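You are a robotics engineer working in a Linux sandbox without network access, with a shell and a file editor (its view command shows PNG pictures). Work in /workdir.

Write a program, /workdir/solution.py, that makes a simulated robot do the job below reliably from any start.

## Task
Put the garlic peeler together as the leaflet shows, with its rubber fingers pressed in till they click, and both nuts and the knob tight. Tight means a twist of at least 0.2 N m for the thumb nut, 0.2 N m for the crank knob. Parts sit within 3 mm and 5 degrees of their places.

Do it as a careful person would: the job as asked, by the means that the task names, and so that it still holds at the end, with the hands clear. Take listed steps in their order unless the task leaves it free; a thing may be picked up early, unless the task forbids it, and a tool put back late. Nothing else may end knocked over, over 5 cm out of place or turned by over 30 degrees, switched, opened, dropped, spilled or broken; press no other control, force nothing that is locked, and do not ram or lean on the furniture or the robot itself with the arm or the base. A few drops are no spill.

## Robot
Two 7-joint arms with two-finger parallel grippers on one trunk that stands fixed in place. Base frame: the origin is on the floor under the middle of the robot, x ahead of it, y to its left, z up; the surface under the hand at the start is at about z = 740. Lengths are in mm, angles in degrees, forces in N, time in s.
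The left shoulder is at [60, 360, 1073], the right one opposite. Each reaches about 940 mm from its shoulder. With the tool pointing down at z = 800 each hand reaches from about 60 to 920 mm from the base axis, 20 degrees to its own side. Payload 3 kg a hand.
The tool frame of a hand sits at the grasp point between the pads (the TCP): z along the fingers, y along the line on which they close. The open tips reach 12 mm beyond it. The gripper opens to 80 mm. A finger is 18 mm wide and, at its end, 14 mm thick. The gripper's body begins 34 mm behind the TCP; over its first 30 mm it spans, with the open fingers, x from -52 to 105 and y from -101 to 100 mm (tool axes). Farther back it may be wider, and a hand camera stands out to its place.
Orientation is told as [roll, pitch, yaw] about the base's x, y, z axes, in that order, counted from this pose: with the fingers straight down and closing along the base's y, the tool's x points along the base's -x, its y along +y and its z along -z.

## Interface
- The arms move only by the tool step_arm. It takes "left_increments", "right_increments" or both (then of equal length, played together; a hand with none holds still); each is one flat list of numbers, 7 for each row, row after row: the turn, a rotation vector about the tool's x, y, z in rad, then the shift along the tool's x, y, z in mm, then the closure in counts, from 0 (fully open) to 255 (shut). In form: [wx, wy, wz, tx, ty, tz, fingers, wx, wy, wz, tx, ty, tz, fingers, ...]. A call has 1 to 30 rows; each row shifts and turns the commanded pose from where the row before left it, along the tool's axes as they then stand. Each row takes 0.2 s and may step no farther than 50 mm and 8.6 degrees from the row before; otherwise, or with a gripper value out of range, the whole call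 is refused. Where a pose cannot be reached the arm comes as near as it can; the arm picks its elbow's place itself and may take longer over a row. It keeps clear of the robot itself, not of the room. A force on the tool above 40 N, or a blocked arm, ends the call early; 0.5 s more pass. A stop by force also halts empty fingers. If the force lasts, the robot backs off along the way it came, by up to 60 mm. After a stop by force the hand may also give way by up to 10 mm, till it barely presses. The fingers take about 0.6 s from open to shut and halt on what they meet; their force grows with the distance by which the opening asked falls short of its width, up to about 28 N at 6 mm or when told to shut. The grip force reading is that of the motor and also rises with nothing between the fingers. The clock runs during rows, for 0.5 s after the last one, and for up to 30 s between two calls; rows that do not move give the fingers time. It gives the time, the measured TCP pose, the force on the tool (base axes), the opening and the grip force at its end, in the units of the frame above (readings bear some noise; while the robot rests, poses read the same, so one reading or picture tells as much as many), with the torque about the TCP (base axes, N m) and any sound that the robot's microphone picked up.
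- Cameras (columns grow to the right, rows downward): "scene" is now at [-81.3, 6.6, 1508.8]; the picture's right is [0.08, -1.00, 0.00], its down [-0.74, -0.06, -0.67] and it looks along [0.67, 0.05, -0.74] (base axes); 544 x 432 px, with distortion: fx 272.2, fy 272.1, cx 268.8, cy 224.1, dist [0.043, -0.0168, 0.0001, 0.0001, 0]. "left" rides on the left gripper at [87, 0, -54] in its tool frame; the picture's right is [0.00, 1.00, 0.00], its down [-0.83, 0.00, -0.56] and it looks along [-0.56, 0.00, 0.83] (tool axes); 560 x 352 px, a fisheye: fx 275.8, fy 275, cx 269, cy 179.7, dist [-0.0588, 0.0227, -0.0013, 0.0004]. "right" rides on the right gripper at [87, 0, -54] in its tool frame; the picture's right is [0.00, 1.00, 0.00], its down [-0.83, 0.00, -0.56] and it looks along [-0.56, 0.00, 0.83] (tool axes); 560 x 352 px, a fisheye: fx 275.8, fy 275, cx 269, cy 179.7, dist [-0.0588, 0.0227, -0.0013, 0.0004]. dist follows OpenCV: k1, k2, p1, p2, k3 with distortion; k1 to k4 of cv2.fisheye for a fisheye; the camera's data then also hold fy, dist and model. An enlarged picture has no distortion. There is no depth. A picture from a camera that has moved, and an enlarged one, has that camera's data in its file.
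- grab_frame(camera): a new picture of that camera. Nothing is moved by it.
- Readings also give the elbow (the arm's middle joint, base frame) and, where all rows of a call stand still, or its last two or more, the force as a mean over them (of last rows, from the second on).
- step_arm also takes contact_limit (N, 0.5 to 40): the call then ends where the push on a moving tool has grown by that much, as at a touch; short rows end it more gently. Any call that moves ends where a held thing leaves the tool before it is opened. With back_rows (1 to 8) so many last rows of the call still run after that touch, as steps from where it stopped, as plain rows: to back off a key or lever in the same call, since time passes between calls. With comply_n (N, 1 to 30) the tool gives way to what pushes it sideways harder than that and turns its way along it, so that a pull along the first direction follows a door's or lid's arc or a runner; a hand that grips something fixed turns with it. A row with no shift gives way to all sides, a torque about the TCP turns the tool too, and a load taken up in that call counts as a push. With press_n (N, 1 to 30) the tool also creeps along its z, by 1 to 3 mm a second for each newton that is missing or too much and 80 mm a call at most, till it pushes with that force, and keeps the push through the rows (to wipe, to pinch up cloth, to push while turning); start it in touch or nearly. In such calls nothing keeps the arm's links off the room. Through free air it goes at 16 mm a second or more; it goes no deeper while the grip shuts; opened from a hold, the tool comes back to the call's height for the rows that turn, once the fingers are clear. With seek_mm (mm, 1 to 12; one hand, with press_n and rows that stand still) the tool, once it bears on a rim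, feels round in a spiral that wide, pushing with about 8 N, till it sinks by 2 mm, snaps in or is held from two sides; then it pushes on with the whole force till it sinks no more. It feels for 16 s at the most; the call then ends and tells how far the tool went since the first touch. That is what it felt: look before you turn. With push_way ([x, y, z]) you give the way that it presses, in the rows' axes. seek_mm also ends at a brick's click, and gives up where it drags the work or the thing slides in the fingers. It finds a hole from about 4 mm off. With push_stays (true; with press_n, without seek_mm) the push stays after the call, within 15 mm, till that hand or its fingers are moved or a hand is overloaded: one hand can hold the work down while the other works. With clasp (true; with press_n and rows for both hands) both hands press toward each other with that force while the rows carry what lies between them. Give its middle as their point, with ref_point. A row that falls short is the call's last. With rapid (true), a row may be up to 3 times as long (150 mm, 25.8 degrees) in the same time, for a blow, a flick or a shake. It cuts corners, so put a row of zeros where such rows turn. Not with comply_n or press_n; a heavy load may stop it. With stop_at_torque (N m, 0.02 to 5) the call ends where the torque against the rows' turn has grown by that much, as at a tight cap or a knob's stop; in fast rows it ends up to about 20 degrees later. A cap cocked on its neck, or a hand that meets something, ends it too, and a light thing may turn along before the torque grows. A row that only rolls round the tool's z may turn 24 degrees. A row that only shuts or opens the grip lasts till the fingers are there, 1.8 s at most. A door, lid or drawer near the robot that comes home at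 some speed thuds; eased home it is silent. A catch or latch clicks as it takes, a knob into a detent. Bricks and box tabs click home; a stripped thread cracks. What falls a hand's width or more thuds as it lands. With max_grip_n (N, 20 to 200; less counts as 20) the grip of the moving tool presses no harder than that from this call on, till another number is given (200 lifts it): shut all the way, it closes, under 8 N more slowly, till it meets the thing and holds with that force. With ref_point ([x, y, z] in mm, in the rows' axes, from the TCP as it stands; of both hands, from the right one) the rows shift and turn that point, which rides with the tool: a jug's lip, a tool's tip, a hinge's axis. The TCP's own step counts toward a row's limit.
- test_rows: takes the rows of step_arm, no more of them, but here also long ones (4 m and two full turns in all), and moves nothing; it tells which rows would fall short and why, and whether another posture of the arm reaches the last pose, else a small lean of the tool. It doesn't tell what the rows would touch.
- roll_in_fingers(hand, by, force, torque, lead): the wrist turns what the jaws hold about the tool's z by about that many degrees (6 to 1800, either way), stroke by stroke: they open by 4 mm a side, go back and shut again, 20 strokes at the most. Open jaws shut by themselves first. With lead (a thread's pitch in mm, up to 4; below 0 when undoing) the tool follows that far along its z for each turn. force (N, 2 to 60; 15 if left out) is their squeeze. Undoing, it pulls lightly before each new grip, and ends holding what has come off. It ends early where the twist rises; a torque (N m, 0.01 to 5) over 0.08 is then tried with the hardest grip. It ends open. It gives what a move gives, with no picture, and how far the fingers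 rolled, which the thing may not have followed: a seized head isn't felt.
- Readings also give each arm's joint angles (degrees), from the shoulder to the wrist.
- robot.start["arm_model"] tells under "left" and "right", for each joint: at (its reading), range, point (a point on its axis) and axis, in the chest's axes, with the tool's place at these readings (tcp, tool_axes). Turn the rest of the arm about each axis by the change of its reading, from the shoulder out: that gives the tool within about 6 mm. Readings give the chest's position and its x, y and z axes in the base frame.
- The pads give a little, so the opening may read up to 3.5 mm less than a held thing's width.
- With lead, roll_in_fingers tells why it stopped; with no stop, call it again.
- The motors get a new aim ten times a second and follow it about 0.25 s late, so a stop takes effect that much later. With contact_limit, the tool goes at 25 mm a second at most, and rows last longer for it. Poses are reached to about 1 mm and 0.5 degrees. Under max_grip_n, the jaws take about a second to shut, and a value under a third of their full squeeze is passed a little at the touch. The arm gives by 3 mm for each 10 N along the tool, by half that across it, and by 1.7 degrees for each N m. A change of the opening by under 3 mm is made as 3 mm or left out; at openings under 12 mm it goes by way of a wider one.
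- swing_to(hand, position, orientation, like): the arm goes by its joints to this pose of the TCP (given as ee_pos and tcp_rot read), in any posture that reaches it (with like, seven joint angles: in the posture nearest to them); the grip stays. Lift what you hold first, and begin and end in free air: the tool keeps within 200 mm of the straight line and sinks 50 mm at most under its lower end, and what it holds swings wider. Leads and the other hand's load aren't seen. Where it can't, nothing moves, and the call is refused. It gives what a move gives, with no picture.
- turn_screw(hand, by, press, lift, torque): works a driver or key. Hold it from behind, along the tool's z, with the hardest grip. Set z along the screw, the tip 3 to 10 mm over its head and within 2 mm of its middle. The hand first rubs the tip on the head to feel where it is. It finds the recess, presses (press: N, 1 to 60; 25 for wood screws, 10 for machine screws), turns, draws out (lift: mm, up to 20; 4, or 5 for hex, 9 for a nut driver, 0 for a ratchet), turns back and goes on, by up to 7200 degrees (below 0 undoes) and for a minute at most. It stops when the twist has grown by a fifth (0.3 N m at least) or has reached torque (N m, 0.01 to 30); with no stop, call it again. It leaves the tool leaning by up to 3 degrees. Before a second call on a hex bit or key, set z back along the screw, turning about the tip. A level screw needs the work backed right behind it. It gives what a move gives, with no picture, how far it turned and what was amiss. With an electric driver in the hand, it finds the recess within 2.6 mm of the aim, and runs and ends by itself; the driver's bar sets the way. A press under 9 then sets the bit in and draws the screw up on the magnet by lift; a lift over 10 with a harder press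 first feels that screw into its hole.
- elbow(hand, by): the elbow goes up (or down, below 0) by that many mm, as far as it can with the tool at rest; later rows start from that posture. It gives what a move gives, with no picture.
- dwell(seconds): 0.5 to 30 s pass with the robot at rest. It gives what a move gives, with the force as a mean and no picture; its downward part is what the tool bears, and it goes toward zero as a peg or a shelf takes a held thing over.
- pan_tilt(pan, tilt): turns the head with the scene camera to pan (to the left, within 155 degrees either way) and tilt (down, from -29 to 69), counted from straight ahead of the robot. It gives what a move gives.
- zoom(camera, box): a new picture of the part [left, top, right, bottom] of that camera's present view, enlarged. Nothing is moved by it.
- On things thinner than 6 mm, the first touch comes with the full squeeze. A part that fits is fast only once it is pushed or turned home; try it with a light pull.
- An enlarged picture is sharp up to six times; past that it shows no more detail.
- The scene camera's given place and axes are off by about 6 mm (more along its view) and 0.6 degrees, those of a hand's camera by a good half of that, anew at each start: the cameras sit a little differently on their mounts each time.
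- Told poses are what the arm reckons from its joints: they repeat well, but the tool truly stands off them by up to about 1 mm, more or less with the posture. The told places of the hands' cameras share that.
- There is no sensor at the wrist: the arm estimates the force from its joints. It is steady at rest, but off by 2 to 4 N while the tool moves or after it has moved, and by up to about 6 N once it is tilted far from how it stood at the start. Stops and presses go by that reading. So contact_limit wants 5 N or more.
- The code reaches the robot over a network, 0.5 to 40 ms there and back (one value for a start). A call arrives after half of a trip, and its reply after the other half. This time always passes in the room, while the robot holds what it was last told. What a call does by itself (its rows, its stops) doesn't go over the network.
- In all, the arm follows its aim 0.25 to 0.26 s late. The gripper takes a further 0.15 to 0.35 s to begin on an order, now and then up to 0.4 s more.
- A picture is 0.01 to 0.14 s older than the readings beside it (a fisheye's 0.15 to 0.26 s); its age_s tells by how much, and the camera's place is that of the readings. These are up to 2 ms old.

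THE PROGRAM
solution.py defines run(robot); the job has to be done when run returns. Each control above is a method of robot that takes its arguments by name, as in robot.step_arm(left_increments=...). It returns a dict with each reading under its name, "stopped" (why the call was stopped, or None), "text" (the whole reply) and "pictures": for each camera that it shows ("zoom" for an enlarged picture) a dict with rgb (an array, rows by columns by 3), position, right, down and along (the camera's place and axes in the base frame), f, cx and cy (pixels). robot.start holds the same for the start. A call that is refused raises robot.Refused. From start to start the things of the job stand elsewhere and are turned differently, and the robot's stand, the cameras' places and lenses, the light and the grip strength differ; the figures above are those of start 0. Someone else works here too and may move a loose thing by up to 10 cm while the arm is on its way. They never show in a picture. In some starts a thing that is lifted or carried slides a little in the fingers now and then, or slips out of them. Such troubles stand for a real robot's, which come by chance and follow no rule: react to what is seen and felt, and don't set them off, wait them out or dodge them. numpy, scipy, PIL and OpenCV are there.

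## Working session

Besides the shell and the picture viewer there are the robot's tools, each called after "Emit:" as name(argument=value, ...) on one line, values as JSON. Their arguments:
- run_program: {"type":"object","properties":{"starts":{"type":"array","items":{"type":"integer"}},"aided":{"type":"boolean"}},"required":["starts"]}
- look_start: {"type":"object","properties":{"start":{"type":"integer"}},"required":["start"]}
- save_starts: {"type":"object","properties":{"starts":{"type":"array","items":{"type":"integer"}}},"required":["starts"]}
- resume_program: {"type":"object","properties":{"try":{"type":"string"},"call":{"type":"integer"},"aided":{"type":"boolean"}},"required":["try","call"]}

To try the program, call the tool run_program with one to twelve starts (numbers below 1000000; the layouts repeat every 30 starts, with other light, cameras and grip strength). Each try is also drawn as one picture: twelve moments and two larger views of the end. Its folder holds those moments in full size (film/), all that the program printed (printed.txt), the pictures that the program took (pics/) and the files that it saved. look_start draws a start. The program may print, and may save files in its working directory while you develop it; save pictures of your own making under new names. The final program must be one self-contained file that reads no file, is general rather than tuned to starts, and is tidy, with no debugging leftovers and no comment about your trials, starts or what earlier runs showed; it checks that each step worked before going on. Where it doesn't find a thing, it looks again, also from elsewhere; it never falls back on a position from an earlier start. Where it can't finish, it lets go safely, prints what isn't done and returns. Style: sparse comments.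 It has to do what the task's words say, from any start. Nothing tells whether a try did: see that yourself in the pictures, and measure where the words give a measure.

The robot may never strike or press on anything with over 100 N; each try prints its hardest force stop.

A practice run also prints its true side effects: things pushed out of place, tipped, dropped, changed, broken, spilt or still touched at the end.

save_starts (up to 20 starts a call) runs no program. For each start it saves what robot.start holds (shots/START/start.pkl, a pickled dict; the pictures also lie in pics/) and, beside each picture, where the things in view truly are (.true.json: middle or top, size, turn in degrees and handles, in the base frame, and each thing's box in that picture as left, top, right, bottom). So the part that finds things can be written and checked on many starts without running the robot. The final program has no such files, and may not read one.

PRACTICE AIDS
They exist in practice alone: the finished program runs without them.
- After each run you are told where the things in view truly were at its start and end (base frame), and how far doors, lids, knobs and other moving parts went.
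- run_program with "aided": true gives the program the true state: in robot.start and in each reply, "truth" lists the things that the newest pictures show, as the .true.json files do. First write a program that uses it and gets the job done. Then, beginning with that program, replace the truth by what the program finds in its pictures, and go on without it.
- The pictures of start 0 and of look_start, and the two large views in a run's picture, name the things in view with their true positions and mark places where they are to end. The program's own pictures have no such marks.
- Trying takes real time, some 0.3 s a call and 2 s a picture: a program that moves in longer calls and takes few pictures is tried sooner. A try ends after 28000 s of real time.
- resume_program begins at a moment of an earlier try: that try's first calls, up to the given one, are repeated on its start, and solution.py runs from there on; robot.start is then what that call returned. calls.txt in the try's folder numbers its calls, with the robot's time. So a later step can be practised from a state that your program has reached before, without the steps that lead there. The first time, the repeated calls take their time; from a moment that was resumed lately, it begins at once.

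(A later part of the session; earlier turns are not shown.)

```bash
cd /workdir; ls; wc -l src/*.py; cat src/a_shapes.py
```

```text
dev
mont.py
pics
runs
shots
solution.py
src
start0
v
  255 src/a_shapes.py
  214 src/b_vision.py
  172 src/c_survey.py
  270 src/d_arm.py
  101 src/e_plan.py
  215 src/f_job.py
  139 src/g_steps.py
 1366 total
"""Puts the garlic peeler together in the order of its leaflet.

Lengths are in mm and angles in degrees; poses are 4 x 4 matrices in the base frame.
"""
from collections import namedtuple

import cv2
import numpy as np
from scipy.optimize import least_squares
from scipy.spatial import ConvexHull
from scipy.spatial.transform import Rotation

TABLE = 740.0
UP = np.array([0.0, 0.0, 1.0])
inv = np.linalg.inv
norm = np.linalg.norm


class Trouble(Exception):
    """A step did not work out."""


class Lost(Trouble):
    """A thing is not where it was."""

    def __init__(self, thing, what):
        super().__init__(f'the {thing.kind} {what}')
        self.thing = thing


# ---------------------------------------------------------------- geometry

def shift(x=0.0, y=0.0, z=0.0):
    T = np.eye(4)
    T[:3, 3] = x, y, z
    return T


def spin(vector):
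    T = np.eye(4)
    T[:3, :3] = Rotation.from_rotvec(vector, degrees=True).as_matrix()
    return T


def turn(axis, angle):
    return spin(np.eye(3)['xyz'.index(axis)] * angle)


def flat(x, y, z, yaw=0.0):
    return shift(x, y, z) @ turn('z', yaw)


def apply(T, points):
    return np.asarray(points, float) @ T[:3, :3].T + T[:3, 3]


def bearing(v):
    return np.degrees(np.arctan2(v[1], v[0]))


def wrap(angle, period=360.0):
    return (angle + period / 2) % period - period / 2


def lean(T):
    return np.degrees(np.arccos(np.clip(T[2, 2], -1, 1)))


def angle_between(A, B):
    return np.degrees(Rotation.from_matrix(A[:3, :3].T @ B[:3, :3]).magnitude())


def ring(r, z, x=0.0, y=0.0):
    a = np.linspace(0, 2 * np.pi, 12 * int(np.clip(2 + r / 5, 2, 8)), endpoint=False)
    return np.column_stack([x + r * np.cos(a), y + r * np.sin(a), np.full(len(a), z)])


def rosette(outer, inner, z):
    a = np.radians(np.arange(0, 360, 5))
    r = inner + (outer - inner) * (1 + np.cos(6 * a)) / 2
    return np.column_stack([r * np.cos(a), r * np.sin(a), np.full(len(a), z)])


def star(profile):
    """A six-lobed body as three convex solids, one for each pair of lobes."""
    outlines = [rosette(*row) for row in profile]
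    pair = np.r_[-3:4, 33:40]
    return [np.vstack([outline[pair + k] for outline in outlines]) for k in (0, 12, 24)]


def hexagon(across, z):
    a = np.radians(60 * np.arange(6))
    r = across / np.sqrt(3)
    return np.column_stack([r * np.cos(a), r * np.sin(a), np.full(6, z)])


def oblong(hx, hy, z, cut=0.01):
    corner = [(hx, hy - cut), (hx - cut, hy), (cut - hx, hy), (-hx, hy - cut)]
    return np.array([(s * x, s * y, z) for s in (1, -1) for x, y in corner])


def ridges(across, low, high):
    return list(np.stack([hexagon(across, low), hexagon(across, high)], 1))


def stack(*outlines):
    return [np.vstack(pair) for pair in zip(outlines, outlines[1:])]


def lathe(profile, x=0.0):
    return stack(*[ring(r, z, x) for r, z in profile])


def sides(outline):
    return np.stack([outline, np.roll(outline, -1, 0)], 1)


class Shape:
    """What a camera sees of a thing: convex solids for its outline, and sharp edges."""

    def __init__(self, solids=(), edges=(), period=0):
        self.solids = list(solids)
        self.edges = np.concatenate([sides(e) for e in edges] + [np.zeros((0, 2, 3))])
        self.points = np.vstack(self.solids + [self.edges[:, 0]])
        self.centre = (self.points.min(0) + self.points.max(0)) / 2
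        self.radius = norm(self.points - self.centre, axis=1).max()
        self.period = period
        self.faces = [ConvexHull(solid).equations for solid in self.solids if np.ptp(solid[:, 2]) > 0]

    def hides(self, points, eye):
        rays = (eye - points) / norm(eye - points, axis=1)[:, None]
        hidden = np.zeros(len(points), bool)
        for faces in self.faces:
            toward = rays @ faces[:, :3].T + 1e-12
            t = -(points @ faces[:, :3].T + faces[:, 3] + 0.05) / toward
            hidden |= np.where(toward < 0, t, 0).max(1).clip(0) < np.where(toward > 0, t, np.inf).min(1)
        return hidden


# ---------------------------------------------------------------- the parts

POST = 98.0
HANDLE = 66.2
SHAFT_HOLE = 62.0
ROTOR_HOLES = [41.0 * np.array([np.cos(a), np.sin(a)]) for a in np.radians(60 * np.arange(6))]
BLOCK_HOLES = [(x, y) for x in (-70, -30, 10) for y in (-22, 22)]
STUD = [(4, 92), (4, 114.5), (3, 116)]
CRANK_SIDE = [(-12.9, 6.8), (-6.9, 12.9), (6.9, 12.9), (68.6, 9), (76, 2.9)]
CRANK_PLATE = np.array([(x, y, 10) for x, y in CRANK_SIDE] + [(x, -y, 10) for x, y in CRANK_SIDE[::-1]])
LOBED = star([(14.5, 12.5, 5.8), (14.5, 12.5, 14.7), (13, 11.2, 16)]) + lathe([(13, 4.4), (12.5, 14.7), (11.2, 16)])
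RIBS = [(r, z + dz) for z in (14, 20, 26, 32) for r, dz in ((6.1, -2), (7.05, 0), (6.1, 2))]

SHAPES = {
    'base': Shape(sum((lathe([(8, 60), (8, 92)] + STUD, x) for x in (-POST, POST)), []),
                  [oblong(115, 65, 14)] + [ring(r, z, x) for x in (-POST, POST)
                                           for r, z in ((8, 92), (3, 116))], 180),
    'boss': Shape([], [ring(14, 22), ring(11, 25), ring(3.25, 42)]),
    'stud': Shape(lathe(STUD), [ring(3, 116)]),
    'pan': Shape([], [ring(77, 22), ring(75.8, 22), ring(14.3, 2.5)]),
    'rotor': Shape([], [ring(61, 10), ring(13.9, 34.6), hexagon(12.6, 34.6)]
                   + [ring(4.22, 10, *h) for h in ROTOR_HOLES], 60),
    'finger': Shape(lathe([(2.8, 0), (4, 2), (4, 8), (7.9, 8), (7.9, 11), (6.1, 11)] + RIBS
                          + [(5.8, 38), (3.8, 40)])),
    'shaft': Shape(stack(hexagon(12, 2), hexagon(12, 14)) + lathe([(7, 14), (7, 64)])
                   + stack(hexagon(11, 64), hexagon(11, 74.3), hexagon(8.6, 75.5))
                   + lathe([(4, 75.5), (4, 86.2), (3, 87.5)]),
                   [ring(7, 64), hexagon(11, 64), hexagon(11, 74.3), hexagon(8.6, 75.5), ring(3, 87.5)]
                   + ridges(11, 64, 74.3) + ridges(12, 2, 14), 60),
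    'drum': Shape([], [ring(69.5, 72.5), ring(64.8, 72.5)]),
    'bar': Shape([], [oblong(113.3, 18.7, 10, 3), ring(10.35, 10)]
                 + [ring(4.22, 10, x) for x in (-POST, POST)], 180),
    'nut': Shape(LOBED, [rosette(13, 11.2, 16), rosette(4.3, 3.75, 16)], 60),
    'bush': Shape(lathe([(9.3, 0.5), (10, 1.5), (10, 10), (14, 10), (14, 18)]), [ring(14, 18), ring(8.27, 18)]),
    'crank': Shape(lathe([(9.9, 16), (11.5, 36), (9, 44.4)], HANDLE),
                   [CRANK_PLATE, hexagon(12, 10), ring(9, 44.4, HANDLE)], 360),
    'knob': Shape(LOBED + lathe([(10.3, 16), (10.3, 17.4), (9.1, 18.5)]), [rosette(13, 11.2, 16), ring(9.1, 18.5)], 60),
    'block': Shape([], [oblong(90, 40, 20, 2.5)] + [ring(4.4, 20, *h) for h in BLOCK_HOLES], 360),
}


def box(hx, hy, low, high, x=0.0):
    return x, hx, hy, 0.0, 0.0, low, high


def rod(r, low, high, x=0.0, bore=0.0):
    return x, 0.0, 0.0, bore, r, low, high


BODIES = {
    'base': [box(115, 65, 0, 14), rod(14, 14, 25), rod(5, 25, 42)]
            + [rod(r, low, high, x) for x in (-POST, POST) for r, low, high in ((8, 14, 92), (4, 92, 116))],
    'pan': [rod(70, 0, 2.5), rod(74, 2.5, 11, bore=68), rod(77, 11, 22, bore=71)],
    'rotor': [rod(61, 0, 10), rod(14, 10, 35)],
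    'finger': [rod(4, 0, 8), rod(7.5, 8, 40)],
    'shaft': [rod(7, 0, 75), rod(4, 75, 88)],
    'drum': [rod(69.5, 0, 72.5, bore=64.8)],
    'bar': [box(113.5, 19, 0, 10)],
    'rails': [box(5, 28, 0, 18, x) for x in (-56, 56)],
    'nut': [rod(14, 0, 16)],
    'bush': [rod(10, 0, 10), rod(14, 10, 18)],
    'crank': [box(45, 12.6, 0, 10, 32), rod(11.5, 10, 48, HANDLE)],
    'knob': [rod(14, 0, 19)],
    'block': [box(90, 40, 0, 20)],
    'leaflet': [box(20, 240, 0, 305, 20)],
}


class Thing:
    """A part or an obstacle where it was last seen."""

    def __init__(self, kind, pose):
        self.kind = kind
        self.pose = pose
        self.shape = SHAPES.get(kind)
        self.body = np.array(BODIES[kind], float)
        self.fitted = False
        self.riders = []
        self.solids = []
        cloud = []
        for x, hx, hy, bore, r, low, high in self.body:
            outlines = [ring(r, z, x) if r else oblong(hx, hy, z) + (x, 0, 0) for z in (low, high)]
            self.solids += [] if bore else stack(*outlines)
            cloud += [a + t * (b - a) for a, b in sides(outlines[0]) for t in np.arange(0, 1, 8 / norm(b - a))]
            cloud += list(outlines[1])
        self.cloud = np.array(cloud)
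        self.radius = norm(self.cloud, axis=1).max()

    @property
    def place(self):
        return self.pose[:3, 3]

    def move(self, pose):
        for rider in self.riders:
            rider.move(pose @ inv(self.pose) @ rider.pose)
        self.pose = pose

    def distance(self, points):
        px, py, pz = apply(inv(self.pose), points).T[..., None]
        x, hx, hy, bore, r, low, high = self.body.T
        across = np.maximum(corner_distance(np.abs(px - x) - hx, np.abs(py) - hy) - r, bore - np.hypot(px - x, py))
        return corner_distance(across, np.maximum(low - pz, pz - high)).min(1)


def corner_distance(a, b):
    return np.hypot(np.maximum(a, 0), np.maximum(b, 0)) + np.minimum(np.maximum(a, b), 0)


LYING = shift(z=20) @ turn('y', -92.2)


def resting(kind, x, y, yaw):
    """The pose of a thing as it is laid out on the table."""
    if kind == 'finger':
        return flat(x, y, TABLE + 7.4, yaw) @ inv(LYING)
    return flat(x, y, TABLE + (12 if kind == 'bar' else 0), yaw)
```

```bash
cd /workdir; cat src/b_vision.py src/c_survey.py
```

```text
# ---------------------------------------------------------------- seeing

def hull_depth(hull, uv):
    """How far pixels lie inside a convex outline."""
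    d = np.roll(hull, -1, 0) - hull
    d = d / np.maximum(norm(d, axis=1), 1e-9)[:, None]
    gap = uv[:, None] - hull
    return (d[:, 0] * gap[..., 1] - d[:, 1] * gap[..., 0]).min(1)


def camera_pose(picture):
    T = shift(*picture['position'])
    T[:3, :3] = np.column_stack([picture[k] for k in ('right', 'down', 'along')])
    return T


class Camera:
    def __init__(self, name):
        self.name = name
        self.mount = np.eye(4)


class View:
    """One undistorted picture. `blind` solids hide all they cover, `screens` what lies behind and below."""

    def __init__(self, picture, camera, blind=(), screens=()):
        self.rgb = np.asarray(picture['rgb'])
        self.camera = camera
        self.told = camera_pose(picture)
        self.f = picture['f']
        self.centre = np.array([picture['cx'], picture['cy']])
        self.image = cv2.GaussianBlur(self.rgb.astype(np.float32), (0, 0), 1.0)
        self.blind = [self.cover(solid) for solid in blind]
        self.screens = [self.cover(solid) for solid in screens]
        self.screens = [cover for cover in self.screens if self.shows(cover[0])]

    @property
    def pose(self):
        return self.told @ self.camera.mount

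    def project(self, points, pose=None):
        v = apply(inv(self.pose if pose is None else pose), points)
        return self.f * v[..., :2] / np.maximum(v[..., 2:], 1.0) + self.centre

    def scale(self, point):
        return self.f / max(apply(inv(self.pose), point)[2], 20.0)

    def inside(self, uv, margin=2):
        h, w = self.rgb.shape[:2]
        return ((uv >= margin) & (uv <= (w - 1 - margin, h - 1 - margin))).all(-1)

    def hull(self, points):
        uv = self.project(points)
        k = cv2.convexHull(uv.astype(np.float32), returnPoints=False)[:, 0]
        return points[k], uv[k]

    def shows(self, hull):
        return (hull.max(0) > 0).all() and (hull.min(0) < self.rgb.shape[1::-1]).all()

    def cover(self, solid):
        depth = apply(inv(self.pose), solid)[:, 2]
        if depth.max() < 20:
            return np.full((3, 2), -99.0), 0.0, 0.0, 0.0
        return self.hull(solid)[1], -0.8 * self.scale(solid.mean(0)), depth.min(), solid[:, 2].max()

    def unhidden(self, points, uv):
        keep = self.inside(uv, 4)
        depth = apply(inv(self.pose), points)[:, 2]
        for hull, margin, _, _ in self.blind:
            keep &= hull_depth(hull, uv) < margin
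        for hull, margin, near, top in self.screens:
            behind = keep & (depth > near) & (points[:, 2] < top - 2)
            keep[behind] = hull_depth(hull, uv[behind]) < margin
        return keep

    def outline(self, shape, T, count):
        """Points along the edges that should show, with their pixels and normals."""
        hulls = [self.hull(apply(T, s)) for s in shape.solids]
        lines = np.concatenate([apply(T, shape.edges)] + [sides(h) for h, _ in hulls])
        ends = self.project(lines)
        way = ends[:, 1] - ends[:, 0]
        length = norm(way, axis=1) + 1e-9
        total = np.cumsum(length)
        at = np.linspace(0, total[-1], 6 * count, endpoint=False)
        k = np.searchsorted(total, at, side='right')
        part = ((at - total[k] + length[k]) / length[k])[:, None]
        points = lines[k, 0] + part * (lines[k, 1] - lines[k, 0])
        uv = self.project(points)
        keep = self.unhidden(points, uv)
        test = keep & (k < len(shape.edges))
        keep[test] = ~shape.hides(apply(inv(T), points[test]), apply(inv(T), self.pose[:3, 3]))
        for _, hull in hulls:
            test = keep & (k >= len(shape.edges))
            keep[test] = hull_depth(hull, uv[test]) < 0.05
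        keep = np.flatnonzero(keep)
        keep = keep[::max(1, len(keep) // count)]
        normal = way[k, ::-1] * (1, -1) / length[k, None]
        return points[keep], uv[keep], normal[keep]

    def edge_offsets(self, uv, normal, reach):
        """Distance to the best edge along each normal, and whether there is one."""
        s = np.arange(-reach - 1.5, reach + 1.6, 0.5)
        profile = 0.0
        for side in (-2, 0, 2):
            q = (uv + side * normal[:, ::-1] * (1, -1))[:, None] + s[:, None] * normal[:, None]
            profile = profile + cv2.remap(self.image, q.astype(np.float32), None, cv2.INTER_CUBIC,
                                          borderMode=cv2.BORDER_REPLICATE) / 3
        g = norm(profile[:, 4:] - profile[:, :-4], axis=2)
        s = s[3:-3]
        peak = (g[:, 1:-1] >= g[:, :-2]) & (g[:, 1:-1] >= g[:, 2:])
        k = np.argmax(peak * np.sqrt(g[:, 1:-1]) * np.exp(-0.5 * (s / reach) ** 2), 1)
        i = np.arange(len(k))
        a, b, c = g[i, k], g[i, k + 1], g[i, k + 2]
        fine = np.clip(0.25 * (a - c) / np.minimum(a - 2 * b + c, -1e-6), -0.5, 0.5)
        return s[k] + fine, peak[i, k] & (b > 2.0 + 0.02 * profile.mean((1, 2)))

    def edge_field(self, blur):
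        """Edge direction as a doubled angle, weighted by how clear the edge is."""
        image = np.log(cv2.GaussianBlur(self.image, (0, 0), max(0.5, blur / 2)) + 20)
        gx, gy = cv2.Sobel(image, -1, 1, 0), cv2.Sobel(image, -1, 0, 1)
        xx, yy, xy = (cv2.GaussianBlur((u * v).sum(2), (0, 0), max(0.5, blur * 0.7))
                      for u, v in ((gx, gx), (gy, gy), (gx, gy)))
        power = xx + yy + 8 * np.median(xx + yy)
        return np.pad(np.dstack([(xx - yy) / power, 2 * xy / power]), ((1, 1), (1, 1), (0, 0)))


def nudge(frame, x):
    return frame @ shift(*x[:3]) @ spin(x[3:]) @ inv(frame)


def search(view, shape, T, frame, span, sweep):
    """Best match within +-span along the frame's x and y and +-sweep about its z."""
    scale = view.scale(apply(T, shape.centre))
    step = max(0.6, shape.radius / 55, span / 22, 1.2 / scale)
    field = view.edge_field(step * scale * 0.6)
    grid = step * np.arange(-np.ceil(span / step), np.ceil(span / step) + 1)
    grid = np.stack(np.meshgrid(grid, grid), -1).reshape(-1, 2)
    arm = norm(apply(inv(frame) @ T, shape.points)[:, :2], axis=1).max()
    best = (-np.inf, T)
    for a in np.linspace(-sweep, sweep, 2 * int(np.radians(sweep) * arm / (1.6 * step)) + 1):
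        a = a if sweep * arm > 92 * step else 0.0
        U = nudge(frame, [0, 0, 0, 0, 0, a]) @ T
        points, uv, n = view.outline(shape, U, 110)
        if len(uv) < 20:
            continue
        J = np.stack([view.project(points + frame[:3, i]) - uv for i in (0, 1)])
        q = (uv + np.tensordot(grid, J, 1) + 1.5).astype(int)
        e = field[q[..., 1].clip(0, len(field) - 1), q[..., 0].clip(0, field.shape[1] - 1)]
        score = (e[..., 0] * (n[:, 0] ** 2 - n[:, 1] ** 2) + 2 * e[..., 1] * n[:, 0] * n[:, 1]).mean(1)
        k = np.argmax(score)
        if score[k] > best[0]:
            best = (score[k], nudge(frame, [*grid[k], 0, 0, 0, 0]) @ U)
    return best[1], step


def refine(views, shape, T, frame, slack, reach):
    """Fits the pose to the edges; slack is the freedom along and about the frame's axes."""
    x = np.zeros(6)
    prior = np.diag(1 / np.square(slack))
    share = 0.0
    for fraction in (1, 1, 0.6, 0.35, 0.2, 0, 0):
        rows, gaps, shown = [], [], 0
        U = nudge(frame, x) @ T
        for view in views:
            points, uv, n = view.outline(shape, U, 260)
            if len(uv) < 20:
                continue
            scale = view.scale(points.mean(0))
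            within = max(2.0, 0.25 * scale, fraction * reach * scale)
            gap, ok = view.edge_offsets(uv, n, within)
            J = [((view.project(apply(nudge(frame, d), points)) - uv) * n).sum(1) / 0.01
                 for d in 0.01 * np.eye(6)]
            rows.append(np.transpose(J)[ok] / (0.3 * within))
            gaps.append(gap[ok] / (0.3 * within))
            shown += len(uv)
        if not shown:
            return T, 0.0
        J, gap, dx = np.vstack(rows), np.concatenate(gaps), np.zeros(6)
        for _ in range(6):
            weighted = J.T / (1 + np.square(gap - J @ dx)) * 0.1
            dx = np.linalg.solve(weighted @ J + prior, weighted @ gap - prior @ x)
        x += dx
        share = np.sum(np.abs(gap - J @ dx) < 1.6) / shown
    return nudge(frame, x) @ T, share


def locate(view, shape, T, span, sweep, slack, frame=None):
    """Pose near T and the share of the thing's edges that were found there."""
    frame = shift(*apply(T, shape.centre)) if frame is None else frame
    U, step = search(view, shape, T, frame, span, sweep)
    return refine([view], shape, U, frame, slack, 2 * step)


def calibrate(camera, sightings, known=None):
    """Finds the mount's error from poses seen: of one resting thing, or of things with known poses."""
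    seen = [(view, shape.points[::4], view.project(apply(T, shape.points[::4])),
             view.scale(T[:3, 3])) for view, shape, T in sightings]
    first = sightings[0][2]
    spread = (4, 4, 6, 0.5, 0.5, 0.5, 30, 30, 0.4, 10)

    def pose(x):
        return flat(first[0, 3] + x[6], first[1, 3] + x[7], TABLE + x[8], bearing(first[:, 0]) + x[9])

    def misfit(x):
        mount = shift(*x[:3]) @ spin(x[3:6])
        gaps = [((view.project(apply(T, points), view.told @ mount) - uv) / scale).ravel() * 8 / np.sqrt(len(uv))
                for (view, points, uv, scale), T in zip(seen, known or [pose(x)] * len(seen))]
        return np.concatenate(gaps + [x / spread])

    found = least_squares(misfit, np.zeros(10))
    camera.mount = shift(*found.x[:3]) @ spin(found.x[3:6])
    return norm(found.fun[:-10]) / np.sqrt(len(seen)) / 8, pose(found.x)


# ---------------------------------------------------------------- finding things on the table

TABLE_TOP = (3.0, 3.0, 0.3, 0.01, 0.01, 10.0)
# colours, the height at which they show, and the patch they make: half length, half width, radius, bore
PATCHES = {
    'base': (('red',), 8, 115, 70, 0, 0),
    'bar': (('red',), 17, 113, 23, 0, 0),
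    'block': (('wood',), 12, 90, 45, 0, 0),
    'rotor': (('white',), 8, 0, 0, 62, 0),
    'pan': (('grey',), 22, 0, 0, 77, 0),
    'drum': (('blue',), 70, 0, 0, 70, 63),
    'finger': (('orange',), 7, 12, 0, 7.5, 0),
    'knob': (('yellow',), 10, 0, 0, 15, 0),
    'bush': (('brass',), 11, 0, 0, 15, 0),
    'nut': (('black',), 8, 0, 0, 14, 0),
    'crank': (('wood',), 30, 0, 0, 12, 0),
}


def tones(image):
    """Logarithmic brightness, redness and blueness."""
    r, g, b = np.moveaxis(np.log(image + 4), -1, 0)
    return np.stack([g, r - g, b - g], -1)


def table_tone(views):
    seen = np.vstack([tones(view.image[::6, ::6]).reshape(-1, 3) for view in views])
    green = -seen[:, 1] - seen[:, 2]
    green[(seen[:, 1] > 0) | (seen[:, 2] > 0.06)] = -1
    return np.median(seen[green >= min(0.2, np.percentile(green, 90))], 0)


def colour_masks(image, table):
    light, red, blue = np.moveaxis(tones(image) - table, -1, 0)
    plain = (red > 0.11) & (red < 0.33) & (blue > -0.08) & (blue < 0.3)
    golden = (red > 0.15) & (red < 0.56) & (blue < -0.55)
    return {
        'table': (np.abs(red) < 0.1) & (np.abs(blue) < 0.1) & (light > -0.55),
        'white': plain & (light > 0.12),
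        'grey': plain & (light <= 0.12) & (light > -0.72),
        'black': (light <= -0.72) & (red > 0.05) & (red < 0.33) & (blue > -0.05),
        'red': (red > 0.8) & (blue > -0.2),
        'orange': (red > 0.63) & (blue < -0.3),
        'wood': (red > 0.36) & (red <= 0.63) & (blue < -0.14) & (blue > -0.45),
        'yellow': golden & (light > -0.15),
        'brass': golden & (light <= 0.05),
        'blue': (red < -0.2) & (blue > 0.35),
    }


class Chart:
    """The colours of several views, laid out on the table as seen from above."""
    STEP, FAR, LEFT, SIZE = 2.0, 1060.0, 800.0, (800, 470)

    def __init__(self, views):
        self.views = views
        tone = table_tone(views)
        self.masks = [colour_masks(view.image, tone) for view in views]
        for view, masks in zip(views, self.masks):
            for cover in view.blind:
                self.blank(masks, cover[0], masks, 12)
        self.bare = self.level(['table'], 0) > 0.5
        wide = cv2.findNonZero(cv2.morphologyEx(self.bare.astype(np.uint8), cv2.MORPH_OPEN, np.ones((21, 21))))
        self.table = np.zeros(self.SIZE[::-1], np.uint8)
        if wide is not None:
            cv2.fillConvexPoly(self.table, cv2.convexHull(wide), 1)

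    @staticmethod
    def blank(masks, hull, colours, margin):
        area = np.zeros(masks['table'].shape, np.uint8)
        corners = hull.round().clip(-3000, 3000).astype(np.int32)
        cv2.fillConvexPoly(area, corners, 1)
        cv2.polylines(area, [corners], True, 1, int(2 * margin + 1))
        for colour in colours:
            masks[colour] &= area == 0

    def points(self, cells, height):
        cells = np.asarray(cells, float)
        return np.stack(np.broadcast_arrays(self.FAR - self.STEP * cells[..., 1],
                                            self.LEFT - self.STEP * cells[..., 0], TABLE + height), -1)

    def on_table(self, points):
        cells = ((self.FAR, self.LEFT) - points[:, :2]) / self.STEP
        return self.table[tuple(cells.clip(0, np.subtract(self.table.shape, 1)).astype(int).T)].all()

    def level(self, colours, height):
        origin, across, down = self.points([(0, 0), (1, 0), (0, 1)], height)
        out = np.zeros(self.SIZE[::-1], np.float32)
        for view, masks in zip(self.views, self.masks):
            K = np.array([[view.f, 0, view.centre[0]], [0, view.f, view.centre[1]], [0, 0, 1]])
            H = K @ view.pose[:3, :3].T @ np.column_stack([across - origin, down - origin, origin - view.pose[:3, 3]])
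            mask = cv2.blur(np.any([masks[c] for c in colours], 0).astype(np.float32), (3, 3))
            out = np.maximum(out, cv2.warpPerspective(mask, H, self.SIZE, flags=cv2.WARP_INVERSE_MAP | 1))
        return out

    def erase(self, thing, spare=()):
        margin = 14 if thing.kind == 'leaflet' else 3
        for view, masks in zip(self.views, self.masks):
            for solid in thing.solids if thing.kind in ('base', 'leaflet') else [thing.cloud]:
                hull, _, near, _ = view.cover(apply(thing.pose, solid))
                if near > 20 and view.shows(hull):
                    self.blank(masks, hull, set(masks) - set(spare), margin * view.scale(thing.place))

    def leaflet(self):
        """The leaflet stands on the long near edge of the biggest white patch at the back."""
        white = cv2.morphologyEx(self.level(['white', 'grey'], 1), cv2.MORPH_OPEN, np.ones((2, 2)))
        white = cv2.morphologyEx(white * cv2.dilate(self.level(['white'], 1), np.ones((9, 9))), cv2.MORPH_CLOSE,
                                 np.ones((5, 5)))
        white = cv2.morphologyEx(white, cv2.MORPH_OPEN, np.ones((13, 13)))
        patches = cv2.findContours((white > 0.5).astype(np.uint8), cv2.RETR_EXTERNAL, cv2.CHAIN_APPROX_SIMPLE)[0]
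        for patch in sorted(patches, key=cv2.contourArea, reverse=True):
            corners = self.points(cv2.approxPolyDP(cv2.convexHull(patch), 4, True)[:, 0], 0)
            edges = [(a, b) for a, b in sides(corners) if abs(b[1] - a[1]) > 200]
            if edges and corners[:, 0].min() > 500:
                a, b = min(edges, key=lambda edge: edge[0][0] + edge[1][0])
                return Thing('leaflet', flat(*(a + b) / 2, wrap(bearing(b - a) + 90, 180)) @ turn('y', 28))
        return None

    def peak(self, kind):
        """Where the colours fill the kind's patch best, and how well."""
        colours, height, hx, hy, r, bore = PATCHES[kind]
        mask = self.level(colours, height)
        half = int((np.hypot(hx, hy) + r + 12) / self.STEP)
        x, y = -self.STEP * np.mgrid[-half:half + 1, -half:half + 1]
        best = (0.0, np.zeros(3), 0.0)
        for yaw in np.arange(0, 180 if hx else 1, 6):
            c, s = np.cos(np.radians(yaw)), np.sin(np.radians(yaw))
            d = corner_distance(np.abs(c * x + s * y) - hx, np.abs(c * y - s * x) - hy) - r
            d = np.maximum(d, bore - np.hypot(x, y)) if bore else d
            patch, band = d <= 0, (d > 3) & (d < 10)
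            score = cv2.filter2D(mask, -1, patch / patch.sum() - 0.7 * band / band.sum(), borderType=0)
            _, top, _, cell = cv2.minMaxLoc(score * cv2.erode(self.table, np.ones((7, 7))))
            best = max(best, (top, self.points(cell, 0), yaw), key=lambda b: b[0])
        return best

    def clearest(self, point):
        def off_centre(view):
            size = np.array(view.rgb.shape[1::-1])
            uv = view.project(point[None])
            return np.abs(uv / size - 0.5).max() + 1 - view.unhidden(point[None], uv)[0]
        return min(self.views, key=off_centre)

    def find(self, kind):
        """The best likeness of this kind that is not yet accounted for."""
        fill, (x, y, _), yaw = self.peak(kind)
        if fill < (0.2 if kind == 'finger' else 0.4):
            return None
        shape, fits = SHAPES[kind], []
        sweep = {60: 30, 360: 180}.get(shape.period, 7) if PATCHES[kind][2] == 0 else 7
        for a in (0, 180) if kind in ('finger', 'block') else (0,):
            T = resting(kind, x, y, yaw + a) @ shift(x=-HANDLE if kind == 'crank' else 0)
            view = self.clearest(np.array([x, y, TABLE + 10]))
            fits.append(locate(view, shape, T, 9, sweep, TABLE_TOP, shift(x, y, TABLE)))
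        thing = Thing(kind, max(fits, key=lambda fit: fit[1])[0])
        self.account(thing)
        return thing

    def account(self, thing):
        small = ['orange', 'yellow', 'brass'] if thing.radius > 50 and not thing.fitted else []
        for part in [thing] + belongings(thing):
            self.erase(part, small + ['black'] * (thing.kind == 'drum'))


def belongings(thing):
    """What stands with a thing as it is laid out."""
    if thing.kind == 'block':
        return [Thing('shaft', thing.pose @ flat(SHAFT_HOLE, 0, 5.3))]
    if thing.kind == 'bar' and not thing.fitted:
        return [Thing('rails', thing.pose @ shift(z=-12))]
    return []
```

```bash
cd /workdir; cat src/d_arm.py src/e_plan.py
```

```text
# ---------------------------------------------------------------- moving

def facing(yaw, pitch=0.0, roll=0.0):
    return turn('z', yaw) @ turn('y', pitch) @ turn('x', roll) @ np.diag([-1.0, 1.0, -1.0, 1.0])


def crust(low, high, step):
    axes = [np.linspace(a, b, int((b - a) / step) + 2) for a, b in zip(low, high)]
    grid = np.stack(np.meshgrid(*axes), -1).reshape(-1, 3)
    return grid[((grid == low) | (grid == high)).any(1)]


PALM = np.vstack([crust((-22, -101, -64), (22, 101, -34), 7), crust((-32, -101, -100), (32, 101, -64), 9),
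                  crust((-53, -19, -88), (-22, 19, -42), 7), crust((22, -24, -90), (105, 24, -34), 7),
                  crust((-50, -95, -160), (50, 95, -100), 14), crust((-60, -60, -300), (60, 60, -160), 25)])
PALM_IN_VIEW = oblong(200, 100, 50) + (0, 126.5, 0)
JAW = np.vstack([crust((-9, 0, -8), (9, 14, 12), 4), crust((-10.5, 0, -34), (10.5, 24, -12), 5)])


def jaws(opening):
    return [(JAW + (0, opening / 2, 0)) * (1, side, 1) for side in (1, -1)]


class Cell:
    """The robot and what is known of the table before it."""

    def __init__(self, robot):
        self.robot = robot
        self.reading = robot.start
        self.things = []
        self.scene = Camera('scene')
        self.arms = [Arm(self, 'left'), Arm(self, 'right')]

    def call(self, control, **arguments):
        self.reading = getattr(self.robot, control)(**arguments)
        return self.reading

    def zoom(self, camera, low, high):
        reply = self.robot.zoom(camera=camera.name, box=[float(v) for v in (*low, *high)])
        return reply['pictures']['zoom']

    def all(self, kind):
        return [thing for thing in self.things if thing.kind == kind]

    def gap(self, points, ignore=()):
        """The distance from the points to the nearest thing, up to 30."""
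        gap = 30.0
        for thing in self.things:
            if thing not in ignore:
                near = points[np.square(points - thing.place).sum(1) < (thing.radius + gap) ** 2]
                gap = min(gap, thing.distance(near).min()) if len(near) else gap
        return gap

    def clearance(self, tool, opening, ignore=(), gripped=None):
        palm, tips = apply(tool, PALM), apply(tool, np.vstack(jaws(opening)))
        if tips[:, 2].min() < TABLE + 0.5:
            return -1.0
        return min(self.gap(palm, ignore) - 2, palm[:, 2].min() - TABLE, self.gap(tips, (*ignore, gripped)))


class Arm:
    def __init__(self, cell, side):
        self.cell, self.side = cell, side
        self.sign = 1 if side == 'left' else -1
        start = cell.robot.start
        model = start['arm_model'][side]
        self.lens = start['pictures'][side]
        self.camera = Camera(side)
        self.eyes = [inv(self.pose) @ camera_pose(self.lens)]
        self.zero, self.limits, self.axes = (np.array(model[k], float) for k in ('at', 'range', 'axis'))
        self.pivots = np.array(model['point']) + start['chest position']
        self.home = self.aim = self.pose
        self.counts = 0
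        self.load = self.hold = None
        self.girth = 0.0
        self.parked = False

    def read(self, name):
        return self.cell.reading[f'{self.side}_{name}']

    @property
    def pose(self):
        roll, pitch, yaw = self.read('tcp_rot')
        return shift(*self.read('ee_pos')) @ facing(yaw, pitch, roll)

    @property
    def width(self):
        return self.read('grip_width')

    @property
    def other(self):
        return self.cell.arms[self.side == 'left']

    @property
    def eye(self):
        return np.mean(self.eyes, 0)

    def coordinates(self, T):
        """Radius and azimuth from the shoulder, height, tilt, and the wrist's twist from mid-range."""
        x, y, _ = T[:3, 3] - self.pivots[0]
        axis = np.cross(T[:3, 2], UP)
        tilt = axis / max(norm(axis), 1e-9) * (180 - lean(T))
        azimuth = bearing((x, y))
        twist = wrap(bearing(-(spin(-tilt) @ T)[:3, 0]) - azimuth + 45 * self.sign)
        return np.array([np.hypot(x, y), azimuth, T[2, 3], tilt[0], tilt[1], twist])

    def from_coordinates(self, c):
        x, y, _ = self.pivots[0] + turn('z', c[1])[:3, 0] * c[0]
        return shift(x, y, c[2]) @ spin([c[3], c[4], 0]) @ facing(c[5] + c[1] - 45 * self.sign)

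    def strain(self, goal):
        """How near its limits the arm is in a pose: 0 at ease, infinite out of reach."""
        radius, azimuth, _, _, _, twist = self.coordinates(goal)
        if abs(twist) > 155 or norm(apply(goal, (0, 0, -207)) - self.pivots[0]) > 815:
            return np.inf
        q = np.array([-self.sign * azimuth, (radius - 520) / 6, 0, 200 - radius / 6, 0, 55, self.sign * twist - 45])
        weights = np.array([1, 1, 0.1, 1, 1, 1, 1])
        for _ in range(16):
            T, axes, pivots = np.eye(4), [], []
            for angle, axis, pivot in zip(q - self.zero, self.axes, self.pivots):
                axes.append(T[:3, :3] @ axis)
                pivots.append(apply(T, pivot))
                T = T @ shift(*pivot) @ spin(axis * angle) @ shift(*-pivot)
            T = T @ self.home
            error = np.r_[goal[:3, 3] - T[:3, 3], 200 * Rotation.from_matrix(goal[:3, :3] @ T[:3, :3].T).as_rotvec()]
            if norm(error) < 1:
                room = np.abs(self.limits.T - q).min(0) - (0, 0, 0, 30, 0, 0, 0) * np.array(q[3] < 90)
                return np.sum(np.square(np.maximum(0, 1 - room / 35))) + 0.2 * (twist / 150) ** 2
            J = np.vstack([np.cross(axes, T[:3, 3] - pivots).T, 200 * np.transpose(axes)])
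            step = np.degrees(weights * (J.T @ np.linalg.solve(J * weights @ J.T + 30 * np.eye(6), error)))
            q = np.clip(q + step / max(1, np.abs(step).max() / 25), self.limits[:, 0] + 5, self.limits[:, 1] - 5)
        return np.inf

    def play(self, poses, rest=0, **options):
        """Runs through the poses; tells whether it got to the end."""
        self.parked = False
        poses = list(poses)
        poses += [poses[-1] if poses else self.aim] * rest
        for k in range(0, len(poses), 30):
            rows = []
            for T in poses[k:k + 30]:
                step, self.aim = inv(self.aim) @ T, T
                rows += [*Rotation.from_matrix(step[:3, :3]).as_rotvec(), *step[:3, 3], self.counts]
            reply = self.cell.call('step_arm', **{self.side + '_increments': [float(v) for v in rows]}, **options)
            if reply['stopped']:
                self.aim = self.pose
                self.check_load()
                return False
        self.check_load()
        return True

    def check_load(self):
        if self.load and self.width < self.girth - 5:
            thing, self.load = self.load, None
            raise Lost(thing, 'slipped out of the fingers')

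    def arc(self, start, goal, stride):
        a, b = self.coordinates(start), self.coordinates(goal)
        d = b - a
        length = np.hypot(norm(d[[0, 2]]), np.radians(d[1]) * max(a[0], b[0]))
        count = int(max(length / stride, np.hypot(norm(d[3:5]), d[1] + d[5]) / 7.5)) + 1
        return [self.from_coordinates(a + d * (k + 1) / count) for k in range(count)]

    def slide(self, way, stride=20.0, rest=2, **options):
        count = int(norm(way) / stride) + 1
        return self.play([shift(*np.multiply(way, (k + 1) / count)) @ self.aim for k in range(count)], rest, **options)

    def glide(self, goal, stride=20.0, rest=3, **options):
        self.aim = self.pose
        return self.play(self.arc(self.aim, goal, stride), rest, **options)

    def trim(self, goal, point=(0, 0, 0)):
        """Works off what the joints' friction leaves of the way to the goal."""
        for limit in (0.35, 0.5, 0.7):
            error = apply(goal, point) - apply(self.pose, point)
            if norm(error[:2]) < limit and abs(error[2]) < 1.2:
                return
            self.slide(error * 0.8)

    def room(self, tool):
        ignore = [self.load] if self.load else []
        gap = self.cell.clearance(tool, self.width, ignore)
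        if self.load:
            points = apply(tool @ self.hold, self.load.cloud)
            gap = min(gap, self.cell.gap(points, ignore), points[:, 2].min() - TABLE)
        return gap

    def travel(self, goal):
        """Goes to the goal by the lowest way that is clear."""
        if abs(self.read('joint angles')[2]) > 35:
            self.cell.call('elbow', hand=self.side, by=400)
        start = self.aim = self.pose
        top = max(start[2, 3], goal[2, 3])
        routes = [[goal]]
        for height in np.arange(top, 1130, 30):
            a, b = shift(z=height - start[2, 3]) @ start, shift(z=height - goal[2, 3]) @ goal
            routes += [[a, b, goal], [a, shift(x=-100) @ a, shift(x=-100) @ b, b, goal]]
        for route in routes:
            legs = list(zip([start] + route, route))
            checked = legs if len(legs) == 1 else legs[1:-1]
            need = min(14, 0.7 * self.room(checked[0][0]), 0.7 * self.room(checked[-1][1]))
            if (need > 6 or len(legs) == 1) and all(self.room(T) > max(need, 3)
                                                    for a, b in checked for T in self.arc(a, b, 20)):
                break
        else:
            raise Trouble(f'the {self.side} arm has no clear way')
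        path = []
        for a, b in legs:
            if norm(a - b) > 0.01:
                path += self.arc(a, b, 36 if self.load else 46) + [b]
        if not self.play(path, 3):
            raise Trouble(f'the {self.side} arm was stopped on its way: {self.cell.reading["stopped"]}')
        for attempt in range(3):
            if norm(self.pose[:3, 3] - goal[:3, 3]) < 3 and angle_between(self.pose, goal) < 1.5:
                return
            self.glide(goal)
        raise Trouble(f'the {self.side} arm falls short')

    def park(self):
        if not self.parked:
            self.travel(shift(250, 700 * self.sign, 1100) @ facing(30 * self.sign))
            self.parked = True

    def open(self, opening, wait=True):
        self.load = None
        self.counts = int(round(255 * (1 - opening / 80)))
        if wait:
            self.play([], 1)

    def shut(self):
        self.counts = 255
        self.play([], 1)
        self.play([], 2)
        self.girth = self.width

    def view(self, picture, tool, subject):
        blind = [apply(tool, jaw) for jaw in jaws(self.width)] + [apply(tool @ self.eye, PALM_IN_VIEW)]
        if self.load and self.load is not subject:
            blind += [apply(tool @ self.hold, solid) for solid in self.load.solids]
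        if not self.other.parked:
            blind += [apply(self.other.pose, jaw) for jaw in jaws(self.other.width)]
        screens = [apply(thing.pose, solid) for thing in self.cell.things for solid in thing.solids
                   if thing not in (subject, self.load) and thing.kind != 'leaflet' and subject is not self.load]
        return View(picture, self.camera, blind, screens)

    def preview(self, tool, subject):
        right, down, along, position = (tool @ self.eye)[:3].T
        picture = dict(rgb=np.zeros((70, 130, 3)), position=position, right=right, down=down, along=along,
                       f=44.0, cx=65.0, cy=35.0)
        return self.view(picture, tool, subject)

    def look(self, points, margin, subject):
        """An enlarged picture of the points."""
        lens = self.lens
        v = apply(inv(self.pose @ self.eye), points)
        r = np.maximum(norm(v[:, :2], axis=1), 1e-6)
        theta = np.minimum(np.arctan2(r, v[:, 2]), 1.3)
        bent = theta * np.polyval([*lens['dist'][::-1], 1], theta ** 2)
        uv = (lens['cx'], lens['cy']) + lens['f'] * v[:, :2] * (bent / r)[:, None]
        size = np.array(lens['rgb'].shape[1::-1])
        uv = np.clip(uv, (50, 0), size - (50, 0))
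        half = max(47, np.ptp(uv, axis=0).max() / 2 + margin * lens['f'] / norm(v, axis=1).mean())
        half = np.minimum(half, size / 2 - (50, 0))
        middle = np.clip((uv.min(0) + uv.max(0)) / 2, half, size - half)
        picture = self.cell.zoom(self.camera, middle - half, middle + half)
        self.eyes.append(inv(self.pose) @ camera_pose(picture))
        tool = camera_pose(picture) @ inv(self.eye)
        return self.view(picture, tool, subject), tool


# ---------------------------------------------------------------- choosing grips

Grip = namedtuple('Grip', 'tool width cost')
Plan = namedtuple('Plan', 'arm grip pose goal cost')


def pinches(x, z, width, yaws=(0,), pitches=(0, 15, -12, 30), frame=np.eye(4), cost=0.0):
    rise = {p: 12 * np.cos(np.radians(p)) + 9 * np.sin(np.radians(abs(p))) - 12 for p in pitches}
    return [Grip(frame @ shift(x, 0, z + rise[p]) @ facing(yaw, p), width, cost + abs(p) / 25)
            for yaw in yaws for p in pitches]


GRIPS = {
    'pan': [Grip(shift(0, 75.6 * s, 20.5) @ facing(0, 0, -17 * s), 1.5, 0) for s in (1, -1)],
    'rotor': pinches(0, 26, 28, range(0, 60, 10)),
    'finger': pinches(-9, 6.1, 14, pitches=(0,), frame=LYING),
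    'shaft': pinches(0, 59, 14, (0, 15, 30, 45), (0, 15, -12)),
    'drum': [Grip(shift(0, 67.1 * s, 71.5) @ facing(0, 44), 4.7, 0) for s in (1, -1)],
    'bar': [grip for x in (0, 20, -20, 40, -40) for grip in pinches(x, 13.5, 38, cost=abs(x) / 50)],
    'nut': pinches(0, 15.5, 27, pitches=(0,)),
    'bush': pinches(0, 22, 28),
    'crank': pinches(3, 13.7, 25.2, pitches=(0, -12)),
    'knob': pinches(0, 15.5, 27, pitches=(0,)),
}
# further grips that serve only to bring a part to a better place
SHIFTING_GRIPS = {
    'finger': pinches(0, 6.1, 14, (0, 180), frame=LYING) + pinches(0, 6.1, 40, (90, 270), frame=LYING),
    'nut': pinches(0, 14, 25.6),
    'crank': pinches(20, 13.7, 24, (0,), (0, -12)) + pinches(3, 13.7, 25.2, (0, 180), (15, 30)),
    'knob': pinches(0, 15, 25),
}
SYMMETRY = {'pan': 15, 'rotor': 60, 'finger': 360, 'shaft': 60, 'drum': 15, 'bar': 180, 'nut': 60,
            'bush': 15, 'crank': 360, 'knob': 60}
PLAY = 12.0


def turned(T, step):
    return [T @ turn('z', a) for a in range(0, 360, step)]


def effort(arm, tool, opening, ignore=(), gripped=None, rise=100):
    """The cost of coming straight down to a pose."""
    cost = max(arm.strain(tool), arm.strain(shift(z=rise) @ tool))
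    gap = 30.0
    for z in (0, 12, 28, 50, 80, 120):
        if cost == np.inf or gap < 1:
            return np.inf
        gap = min(gap, arm.cell.clearance(shift(z=z) @ tool, opening, ignore, gripped if z < 50 else None)
                  if z == 0 else arm.cell.clearance(shift(z=z) @ tool, opening, (*ignore, gripped)))
    return cost + 3 / gap if gap >= 1 else np.inf


def easiest(arm, poses, grip, **options):
    poses = sorted(poses, key=lambda T: arm.strain(T @ grip.tool))
    best = (np.inf, None)
    for T in poses:
        if arm.strain(T @ grip.tool) + 0.1 >= best[0]:
            break
        best = min(best, (effort(arm, T @ grip.tool, grip.width + PLAY, **options), T), key=lambda b: b[0])
    return best


def choose(arms, thing, goals, grips, rise=100):
    """The best arm and grip for bringing a thing to one of the goals, or just for lifting it."""
    best = Plan(None, None, None, None, np.inf)
    for grip in sorted(grips, key=lambda grip: grip.cost):
        for arm in arms:
            if grip.cost + 0.25 >= best.cost:
                return best
            pick, pose = easiest(arm, turned(thing.pose, SYMMETRY[thing.kind]), grip, gripped=thing)
            place, goal = 0.1, None
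            if goals and pick + grip.cost < best.cost:
                place, goal = easiest(arm, goals, grip, ignore=(thing,), rise=rise)
            if pick + place + grip.cost < best.cost:
                best = Plan(arm, grip, pose, goal, pick + place + grip.cost)
    return best if best.arm else None


def viewpoint(arm, tool, subject, shape, T):
    """A clear pose, turned like the tool, from which the camera sees the shape well and steeply."""
    centre, points = apply(T, shape.centre), apply(T, shape.points[::3])
    least = max(135, 2.3 * shape.radius)
    best = (np.inf, None)
    for extra, slant, aside in [(e, s, a) for e in (0, 35, 75, 130) for s in (0, 12, 24) for a in (0, 22, -22)]:
        cost = extra / 250 + slant / 80 + abs(aside) / 120
        if cost >= best[0]:
            continue
        distance = least + extra
        angle = min(np.degrees(np.arctan(shape.radius / distance)) + 6 + slant, 45)
        ray = (turn('x', aside) @ turn('y', -angle))[:3, 2]
        U = shift(*(centre - apply(tool, arm.eye[:3, 3] + distance * ray))) @ tool
        cost += arm.strain(U) / 3
        if cost < best[0] and arm.room(U) > 12:
            view = arm.preview(U, subject)
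            cost += 2 * (1 - view.unhidden(points, view.project(points)).mean())
            best = min(best, (cost, U), key=lambda b: b[0])
    if best[1] is None:
        raise Trouble(f'there is no place from which to look at the {subject.kind}')
    return best[1]
```

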